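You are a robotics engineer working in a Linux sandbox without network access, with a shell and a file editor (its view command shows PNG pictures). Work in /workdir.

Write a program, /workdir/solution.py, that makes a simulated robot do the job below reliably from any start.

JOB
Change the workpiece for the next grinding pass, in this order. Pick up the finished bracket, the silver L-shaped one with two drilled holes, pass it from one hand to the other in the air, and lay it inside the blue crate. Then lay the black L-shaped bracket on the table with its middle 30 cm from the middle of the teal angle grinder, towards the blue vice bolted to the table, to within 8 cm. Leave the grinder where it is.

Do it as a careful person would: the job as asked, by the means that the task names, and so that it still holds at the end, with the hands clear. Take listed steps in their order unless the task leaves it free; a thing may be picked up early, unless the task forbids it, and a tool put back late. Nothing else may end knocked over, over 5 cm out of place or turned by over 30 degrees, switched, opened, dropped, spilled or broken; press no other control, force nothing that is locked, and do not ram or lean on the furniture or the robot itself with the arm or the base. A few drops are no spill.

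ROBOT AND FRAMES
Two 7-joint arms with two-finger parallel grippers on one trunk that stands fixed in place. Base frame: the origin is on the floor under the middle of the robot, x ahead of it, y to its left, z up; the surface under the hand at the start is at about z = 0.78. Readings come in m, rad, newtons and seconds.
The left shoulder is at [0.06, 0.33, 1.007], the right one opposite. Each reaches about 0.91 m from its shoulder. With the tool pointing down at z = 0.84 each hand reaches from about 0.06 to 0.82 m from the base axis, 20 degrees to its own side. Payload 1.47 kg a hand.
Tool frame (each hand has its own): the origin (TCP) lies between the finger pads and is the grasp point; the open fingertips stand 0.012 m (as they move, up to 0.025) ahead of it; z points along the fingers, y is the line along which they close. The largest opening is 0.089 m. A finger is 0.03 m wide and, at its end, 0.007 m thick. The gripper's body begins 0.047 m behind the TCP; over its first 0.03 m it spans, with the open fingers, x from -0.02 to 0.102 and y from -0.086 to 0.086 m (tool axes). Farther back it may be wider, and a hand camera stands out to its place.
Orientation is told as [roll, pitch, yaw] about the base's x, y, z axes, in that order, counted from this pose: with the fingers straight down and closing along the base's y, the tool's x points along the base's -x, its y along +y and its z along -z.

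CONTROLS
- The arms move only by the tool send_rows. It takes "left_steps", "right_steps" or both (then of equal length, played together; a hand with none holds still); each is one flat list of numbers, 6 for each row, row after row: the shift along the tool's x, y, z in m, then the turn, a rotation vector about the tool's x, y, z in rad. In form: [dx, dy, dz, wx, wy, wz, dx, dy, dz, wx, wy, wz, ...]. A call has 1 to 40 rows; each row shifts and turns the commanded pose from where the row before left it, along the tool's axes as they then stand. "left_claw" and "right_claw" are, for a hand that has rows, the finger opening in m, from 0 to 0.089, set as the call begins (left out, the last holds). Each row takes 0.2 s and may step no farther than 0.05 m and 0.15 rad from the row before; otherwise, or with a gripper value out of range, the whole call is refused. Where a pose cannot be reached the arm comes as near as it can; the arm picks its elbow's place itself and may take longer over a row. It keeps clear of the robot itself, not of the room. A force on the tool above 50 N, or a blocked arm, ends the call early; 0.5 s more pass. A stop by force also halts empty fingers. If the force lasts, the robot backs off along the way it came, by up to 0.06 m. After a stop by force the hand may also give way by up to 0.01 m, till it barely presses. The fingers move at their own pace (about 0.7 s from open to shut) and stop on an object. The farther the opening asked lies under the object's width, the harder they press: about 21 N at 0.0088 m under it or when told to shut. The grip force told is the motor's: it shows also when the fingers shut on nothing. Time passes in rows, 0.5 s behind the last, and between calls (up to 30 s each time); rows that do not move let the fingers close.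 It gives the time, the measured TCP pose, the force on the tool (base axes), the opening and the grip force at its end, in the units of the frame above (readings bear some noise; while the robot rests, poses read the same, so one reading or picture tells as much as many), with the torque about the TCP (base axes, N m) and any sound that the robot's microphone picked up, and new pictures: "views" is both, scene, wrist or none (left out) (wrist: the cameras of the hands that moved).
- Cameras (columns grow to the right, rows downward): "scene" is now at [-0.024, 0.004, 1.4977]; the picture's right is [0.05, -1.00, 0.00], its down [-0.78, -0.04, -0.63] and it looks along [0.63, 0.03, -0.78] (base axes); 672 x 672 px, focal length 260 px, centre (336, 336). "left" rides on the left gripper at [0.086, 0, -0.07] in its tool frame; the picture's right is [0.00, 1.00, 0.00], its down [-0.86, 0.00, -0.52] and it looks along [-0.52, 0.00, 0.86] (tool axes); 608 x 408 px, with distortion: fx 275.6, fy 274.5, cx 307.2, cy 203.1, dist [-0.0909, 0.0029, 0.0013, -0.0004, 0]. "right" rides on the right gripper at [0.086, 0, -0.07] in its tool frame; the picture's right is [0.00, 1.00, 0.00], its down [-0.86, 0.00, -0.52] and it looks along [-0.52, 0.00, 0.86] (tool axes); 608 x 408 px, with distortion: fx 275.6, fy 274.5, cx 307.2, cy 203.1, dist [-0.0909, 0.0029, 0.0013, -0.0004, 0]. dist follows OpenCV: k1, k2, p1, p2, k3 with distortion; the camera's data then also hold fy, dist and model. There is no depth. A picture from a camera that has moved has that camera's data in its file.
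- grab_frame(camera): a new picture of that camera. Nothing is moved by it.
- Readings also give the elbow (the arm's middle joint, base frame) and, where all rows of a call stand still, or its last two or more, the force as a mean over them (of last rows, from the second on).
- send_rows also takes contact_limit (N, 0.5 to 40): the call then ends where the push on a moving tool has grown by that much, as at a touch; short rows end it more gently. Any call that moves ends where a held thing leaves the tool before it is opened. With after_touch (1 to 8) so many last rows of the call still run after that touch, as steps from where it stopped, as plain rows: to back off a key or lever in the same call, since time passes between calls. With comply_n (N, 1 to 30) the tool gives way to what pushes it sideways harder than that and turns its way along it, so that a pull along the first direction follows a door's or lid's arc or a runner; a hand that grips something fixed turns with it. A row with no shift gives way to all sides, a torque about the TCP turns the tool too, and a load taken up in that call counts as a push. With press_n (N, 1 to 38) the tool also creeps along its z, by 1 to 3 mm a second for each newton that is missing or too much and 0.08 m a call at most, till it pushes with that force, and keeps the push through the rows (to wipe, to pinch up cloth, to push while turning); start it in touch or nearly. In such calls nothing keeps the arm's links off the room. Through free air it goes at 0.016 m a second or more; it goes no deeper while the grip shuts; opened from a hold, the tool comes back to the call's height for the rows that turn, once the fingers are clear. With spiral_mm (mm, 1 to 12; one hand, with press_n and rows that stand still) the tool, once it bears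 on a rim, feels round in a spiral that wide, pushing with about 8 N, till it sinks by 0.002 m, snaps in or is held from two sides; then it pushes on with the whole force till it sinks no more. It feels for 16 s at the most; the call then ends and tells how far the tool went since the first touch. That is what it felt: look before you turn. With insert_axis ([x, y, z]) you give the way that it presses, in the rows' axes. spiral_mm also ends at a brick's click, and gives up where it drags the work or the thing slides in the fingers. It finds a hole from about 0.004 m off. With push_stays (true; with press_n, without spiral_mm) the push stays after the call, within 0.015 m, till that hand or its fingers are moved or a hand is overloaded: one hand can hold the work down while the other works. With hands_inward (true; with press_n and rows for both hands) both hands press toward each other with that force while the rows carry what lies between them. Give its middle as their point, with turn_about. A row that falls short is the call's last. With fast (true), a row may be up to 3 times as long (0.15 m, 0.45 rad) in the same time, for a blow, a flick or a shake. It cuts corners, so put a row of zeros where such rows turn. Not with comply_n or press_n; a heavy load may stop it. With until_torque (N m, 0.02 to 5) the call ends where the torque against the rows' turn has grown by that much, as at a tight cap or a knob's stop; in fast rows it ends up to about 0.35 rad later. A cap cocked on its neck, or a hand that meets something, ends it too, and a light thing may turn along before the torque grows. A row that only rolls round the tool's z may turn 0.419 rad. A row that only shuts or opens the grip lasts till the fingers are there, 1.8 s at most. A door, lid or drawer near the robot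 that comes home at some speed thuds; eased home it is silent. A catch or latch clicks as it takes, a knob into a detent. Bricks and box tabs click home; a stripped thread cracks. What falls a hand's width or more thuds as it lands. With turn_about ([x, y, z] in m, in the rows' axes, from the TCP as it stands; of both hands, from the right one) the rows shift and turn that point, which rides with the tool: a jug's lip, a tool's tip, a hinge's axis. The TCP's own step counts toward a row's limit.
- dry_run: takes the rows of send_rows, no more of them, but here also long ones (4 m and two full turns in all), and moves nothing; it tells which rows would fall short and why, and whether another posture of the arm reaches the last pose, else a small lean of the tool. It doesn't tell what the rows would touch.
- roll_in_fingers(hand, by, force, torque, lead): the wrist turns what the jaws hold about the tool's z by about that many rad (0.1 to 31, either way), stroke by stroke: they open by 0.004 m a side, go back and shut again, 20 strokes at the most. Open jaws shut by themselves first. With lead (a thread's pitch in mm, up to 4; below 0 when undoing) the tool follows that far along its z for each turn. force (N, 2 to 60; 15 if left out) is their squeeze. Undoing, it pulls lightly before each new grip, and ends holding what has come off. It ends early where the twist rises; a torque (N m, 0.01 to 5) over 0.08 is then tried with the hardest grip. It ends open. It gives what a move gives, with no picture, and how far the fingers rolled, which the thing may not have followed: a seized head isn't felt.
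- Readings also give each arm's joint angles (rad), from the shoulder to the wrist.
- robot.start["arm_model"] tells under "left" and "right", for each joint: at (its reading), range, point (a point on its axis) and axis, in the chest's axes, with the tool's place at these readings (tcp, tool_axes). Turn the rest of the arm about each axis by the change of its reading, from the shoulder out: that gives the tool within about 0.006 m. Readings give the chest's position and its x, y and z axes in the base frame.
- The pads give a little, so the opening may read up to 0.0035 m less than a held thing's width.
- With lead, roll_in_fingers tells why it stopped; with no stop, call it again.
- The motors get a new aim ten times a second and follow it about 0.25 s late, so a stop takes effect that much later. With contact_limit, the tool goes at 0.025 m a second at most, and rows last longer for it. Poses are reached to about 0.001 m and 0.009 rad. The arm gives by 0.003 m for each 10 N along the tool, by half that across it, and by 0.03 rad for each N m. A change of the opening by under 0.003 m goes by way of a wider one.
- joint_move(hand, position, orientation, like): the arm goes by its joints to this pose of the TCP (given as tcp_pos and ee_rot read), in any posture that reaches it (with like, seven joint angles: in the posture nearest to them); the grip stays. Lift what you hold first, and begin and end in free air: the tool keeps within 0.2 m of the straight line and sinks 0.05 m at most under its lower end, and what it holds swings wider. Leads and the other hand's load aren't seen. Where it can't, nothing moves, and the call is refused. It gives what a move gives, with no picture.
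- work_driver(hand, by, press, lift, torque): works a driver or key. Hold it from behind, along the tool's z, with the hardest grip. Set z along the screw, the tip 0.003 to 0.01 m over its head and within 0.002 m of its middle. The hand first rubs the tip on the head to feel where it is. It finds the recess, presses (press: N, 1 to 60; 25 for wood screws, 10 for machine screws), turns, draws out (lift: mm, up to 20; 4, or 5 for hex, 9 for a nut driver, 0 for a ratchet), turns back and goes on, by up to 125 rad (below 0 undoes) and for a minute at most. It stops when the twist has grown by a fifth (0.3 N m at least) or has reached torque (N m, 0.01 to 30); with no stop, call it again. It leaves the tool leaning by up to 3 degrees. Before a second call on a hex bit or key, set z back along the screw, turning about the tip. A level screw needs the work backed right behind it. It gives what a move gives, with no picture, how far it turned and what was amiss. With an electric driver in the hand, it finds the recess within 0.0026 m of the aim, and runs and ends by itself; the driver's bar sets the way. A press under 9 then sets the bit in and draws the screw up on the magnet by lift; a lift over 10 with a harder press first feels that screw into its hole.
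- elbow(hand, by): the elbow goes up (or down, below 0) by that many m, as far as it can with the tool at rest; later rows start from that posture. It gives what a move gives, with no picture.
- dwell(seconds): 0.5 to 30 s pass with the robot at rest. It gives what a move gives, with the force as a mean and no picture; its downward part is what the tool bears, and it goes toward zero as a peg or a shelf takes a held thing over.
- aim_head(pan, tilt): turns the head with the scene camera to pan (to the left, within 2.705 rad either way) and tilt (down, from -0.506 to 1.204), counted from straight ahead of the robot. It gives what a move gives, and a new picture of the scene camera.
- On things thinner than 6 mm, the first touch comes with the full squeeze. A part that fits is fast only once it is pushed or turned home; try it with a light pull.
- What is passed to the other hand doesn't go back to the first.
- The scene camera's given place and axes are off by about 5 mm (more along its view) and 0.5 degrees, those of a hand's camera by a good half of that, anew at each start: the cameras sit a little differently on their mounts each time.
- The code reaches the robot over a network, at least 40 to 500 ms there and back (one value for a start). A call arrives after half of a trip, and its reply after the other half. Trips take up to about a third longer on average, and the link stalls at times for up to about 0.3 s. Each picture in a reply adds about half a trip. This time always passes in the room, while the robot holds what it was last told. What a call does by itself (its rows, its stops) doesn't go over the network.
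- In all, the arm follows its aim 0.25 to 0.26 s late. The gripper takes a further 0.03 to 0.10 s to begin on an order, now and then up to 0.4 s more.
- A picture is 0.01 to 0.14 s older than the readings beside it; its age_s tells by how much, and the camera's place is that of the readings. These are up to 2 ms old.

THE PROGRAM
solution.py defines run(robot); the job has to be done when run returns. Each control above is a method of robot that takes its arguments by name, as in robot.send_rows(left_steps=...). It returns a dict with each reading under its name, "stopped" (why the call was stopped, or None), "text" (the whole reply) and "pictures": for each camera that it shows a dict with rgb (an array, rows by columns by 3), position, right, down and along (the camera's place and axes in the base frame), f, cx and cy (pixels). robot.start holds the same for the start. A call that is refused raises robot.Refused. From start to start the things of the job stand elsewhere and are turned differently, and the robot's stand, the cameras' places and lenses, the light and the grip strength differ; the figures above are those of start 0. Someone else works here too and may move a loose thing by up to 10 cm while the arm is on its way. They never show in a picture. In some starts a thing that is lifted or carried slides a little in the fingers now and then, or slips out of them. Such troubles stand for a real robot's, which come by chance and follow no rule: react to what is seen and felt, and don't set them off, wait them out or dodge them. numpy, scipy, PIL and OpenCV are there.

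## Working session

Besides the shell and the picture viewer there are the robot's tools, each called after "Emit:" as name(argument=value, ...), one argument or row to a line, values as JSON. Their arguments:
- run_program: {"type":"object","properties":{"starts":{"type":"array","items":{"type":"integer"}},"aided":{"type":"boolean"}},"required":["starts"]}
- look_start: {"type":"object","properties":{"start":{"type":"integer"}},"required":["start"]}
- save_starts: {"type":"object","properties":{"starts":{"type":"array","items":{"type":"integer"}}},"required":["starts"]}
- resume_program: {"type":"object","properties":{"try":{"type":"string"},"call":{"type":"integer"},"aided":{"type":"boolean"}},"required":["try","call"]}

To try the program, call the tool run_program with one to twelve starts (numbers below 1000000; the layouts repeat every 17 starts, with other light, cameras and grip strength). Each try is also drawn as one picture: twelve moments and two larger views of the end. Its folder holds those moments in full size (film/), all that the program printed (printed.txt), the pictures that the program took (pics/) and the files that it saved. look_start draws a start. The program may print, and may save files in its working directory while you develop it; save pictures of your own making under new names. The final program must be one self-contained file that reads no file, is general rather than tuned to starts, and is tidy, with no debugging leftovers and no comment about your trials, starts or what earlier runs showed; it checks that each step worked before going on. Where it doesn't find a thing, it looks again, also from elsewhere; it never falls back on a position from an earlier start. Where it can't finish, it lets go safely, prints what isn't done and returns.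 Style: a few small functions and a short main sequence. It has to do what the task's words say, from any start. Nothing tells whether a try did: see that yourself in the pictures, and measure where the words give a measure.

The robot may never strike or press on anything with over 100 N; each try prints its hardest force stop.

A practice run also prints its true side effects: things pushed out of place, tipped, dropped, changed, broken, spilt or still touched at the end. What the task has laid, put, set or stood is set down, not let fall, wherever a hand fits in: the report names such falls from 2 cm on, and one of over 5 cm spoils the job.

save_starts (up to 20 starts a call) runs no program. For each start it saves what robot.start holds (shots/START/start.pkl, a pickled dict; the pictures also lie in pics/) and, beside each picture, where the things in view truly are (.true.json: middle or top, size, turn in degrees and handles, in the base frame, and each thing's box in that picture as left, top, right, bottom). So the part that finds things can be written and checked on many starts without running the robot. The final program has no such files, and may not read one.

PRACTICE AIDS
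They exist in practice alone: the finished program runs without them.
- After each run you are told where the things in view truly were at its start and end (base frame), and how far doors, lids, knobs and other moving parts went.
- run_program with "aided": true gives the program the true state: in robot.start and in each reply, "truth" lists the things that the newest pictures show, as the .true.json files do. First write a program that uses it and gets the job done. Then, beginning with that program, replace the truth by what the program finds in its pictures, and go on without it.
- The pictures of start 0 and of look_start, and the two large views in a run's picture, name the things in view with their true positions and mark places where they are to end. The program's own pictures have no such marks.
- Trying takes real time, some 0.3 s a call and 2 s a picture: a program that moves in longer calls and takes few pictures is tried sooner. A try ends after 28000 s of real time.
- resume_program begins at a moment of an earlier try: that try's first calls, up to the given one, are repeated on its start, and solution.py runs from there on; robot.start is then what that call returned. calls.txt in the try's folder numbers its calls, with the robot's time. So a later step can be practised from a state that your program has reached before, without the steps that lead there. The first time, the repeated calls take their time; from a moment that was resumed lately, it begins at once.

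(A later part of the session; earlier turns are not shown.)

View /workdir/my/final_pass.png

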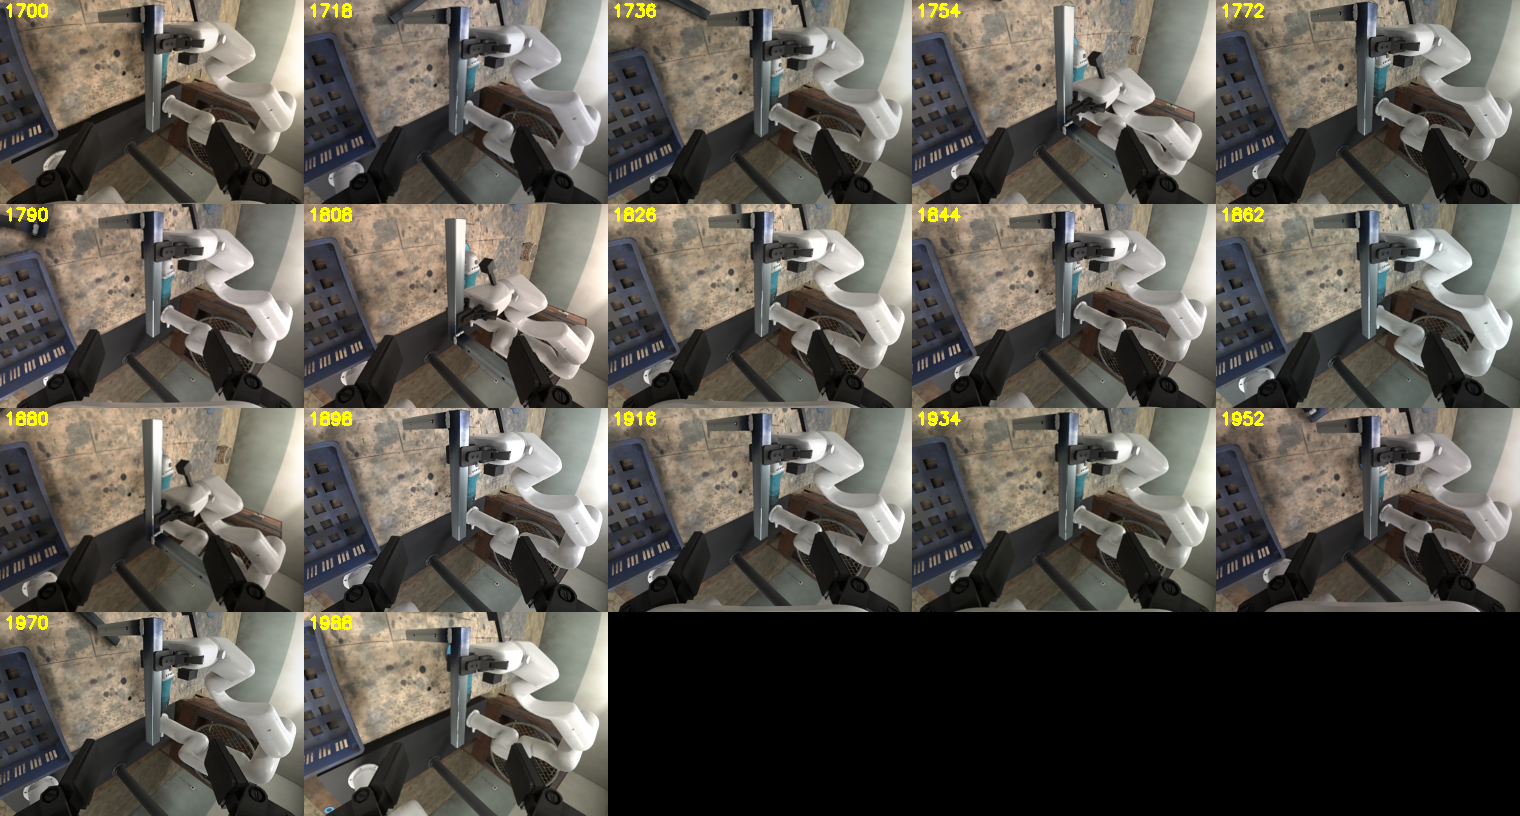

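View /workdir/my/final_crate.png

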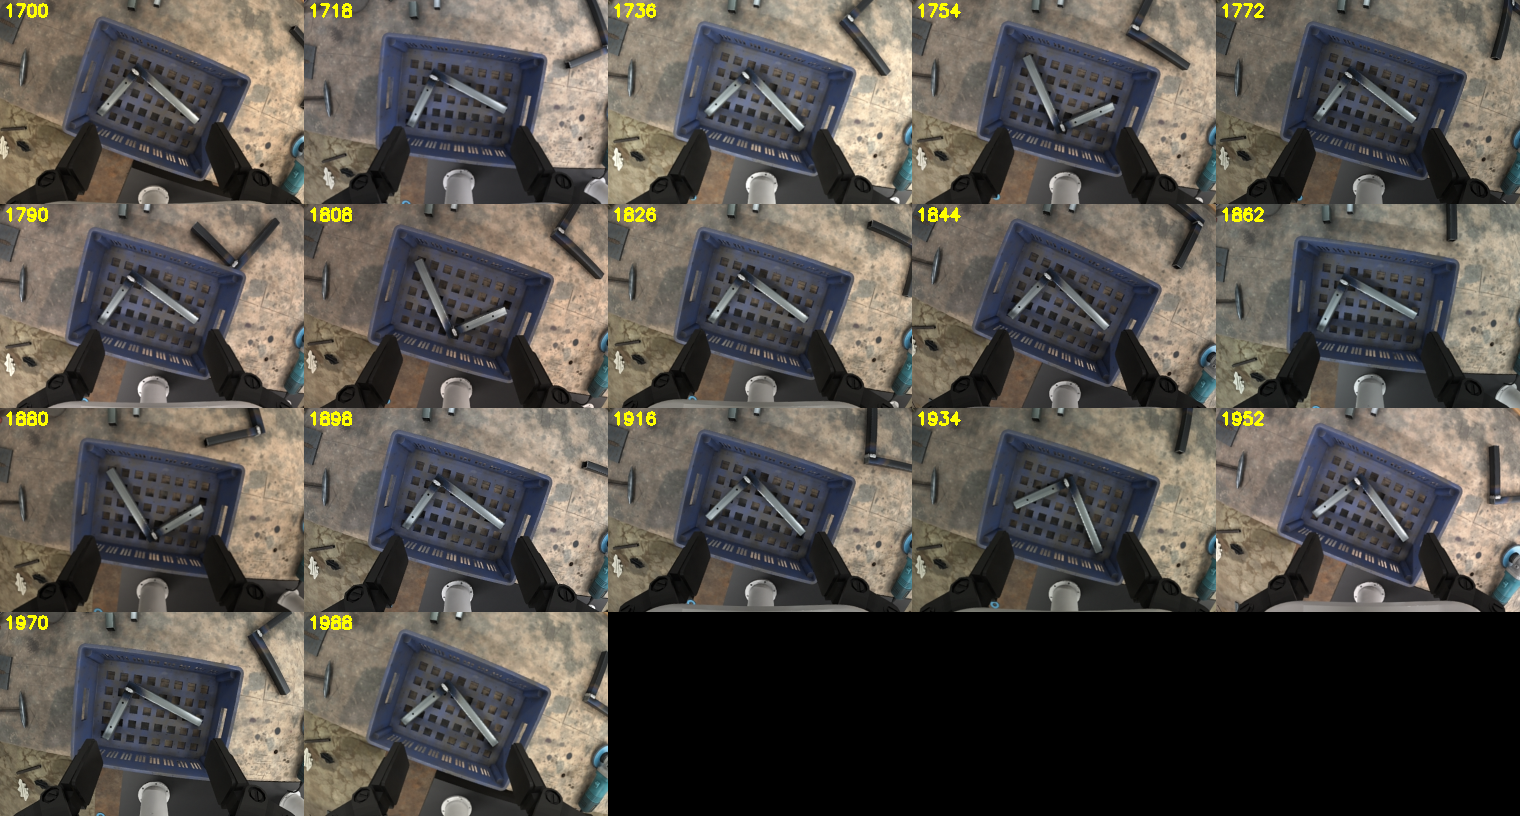

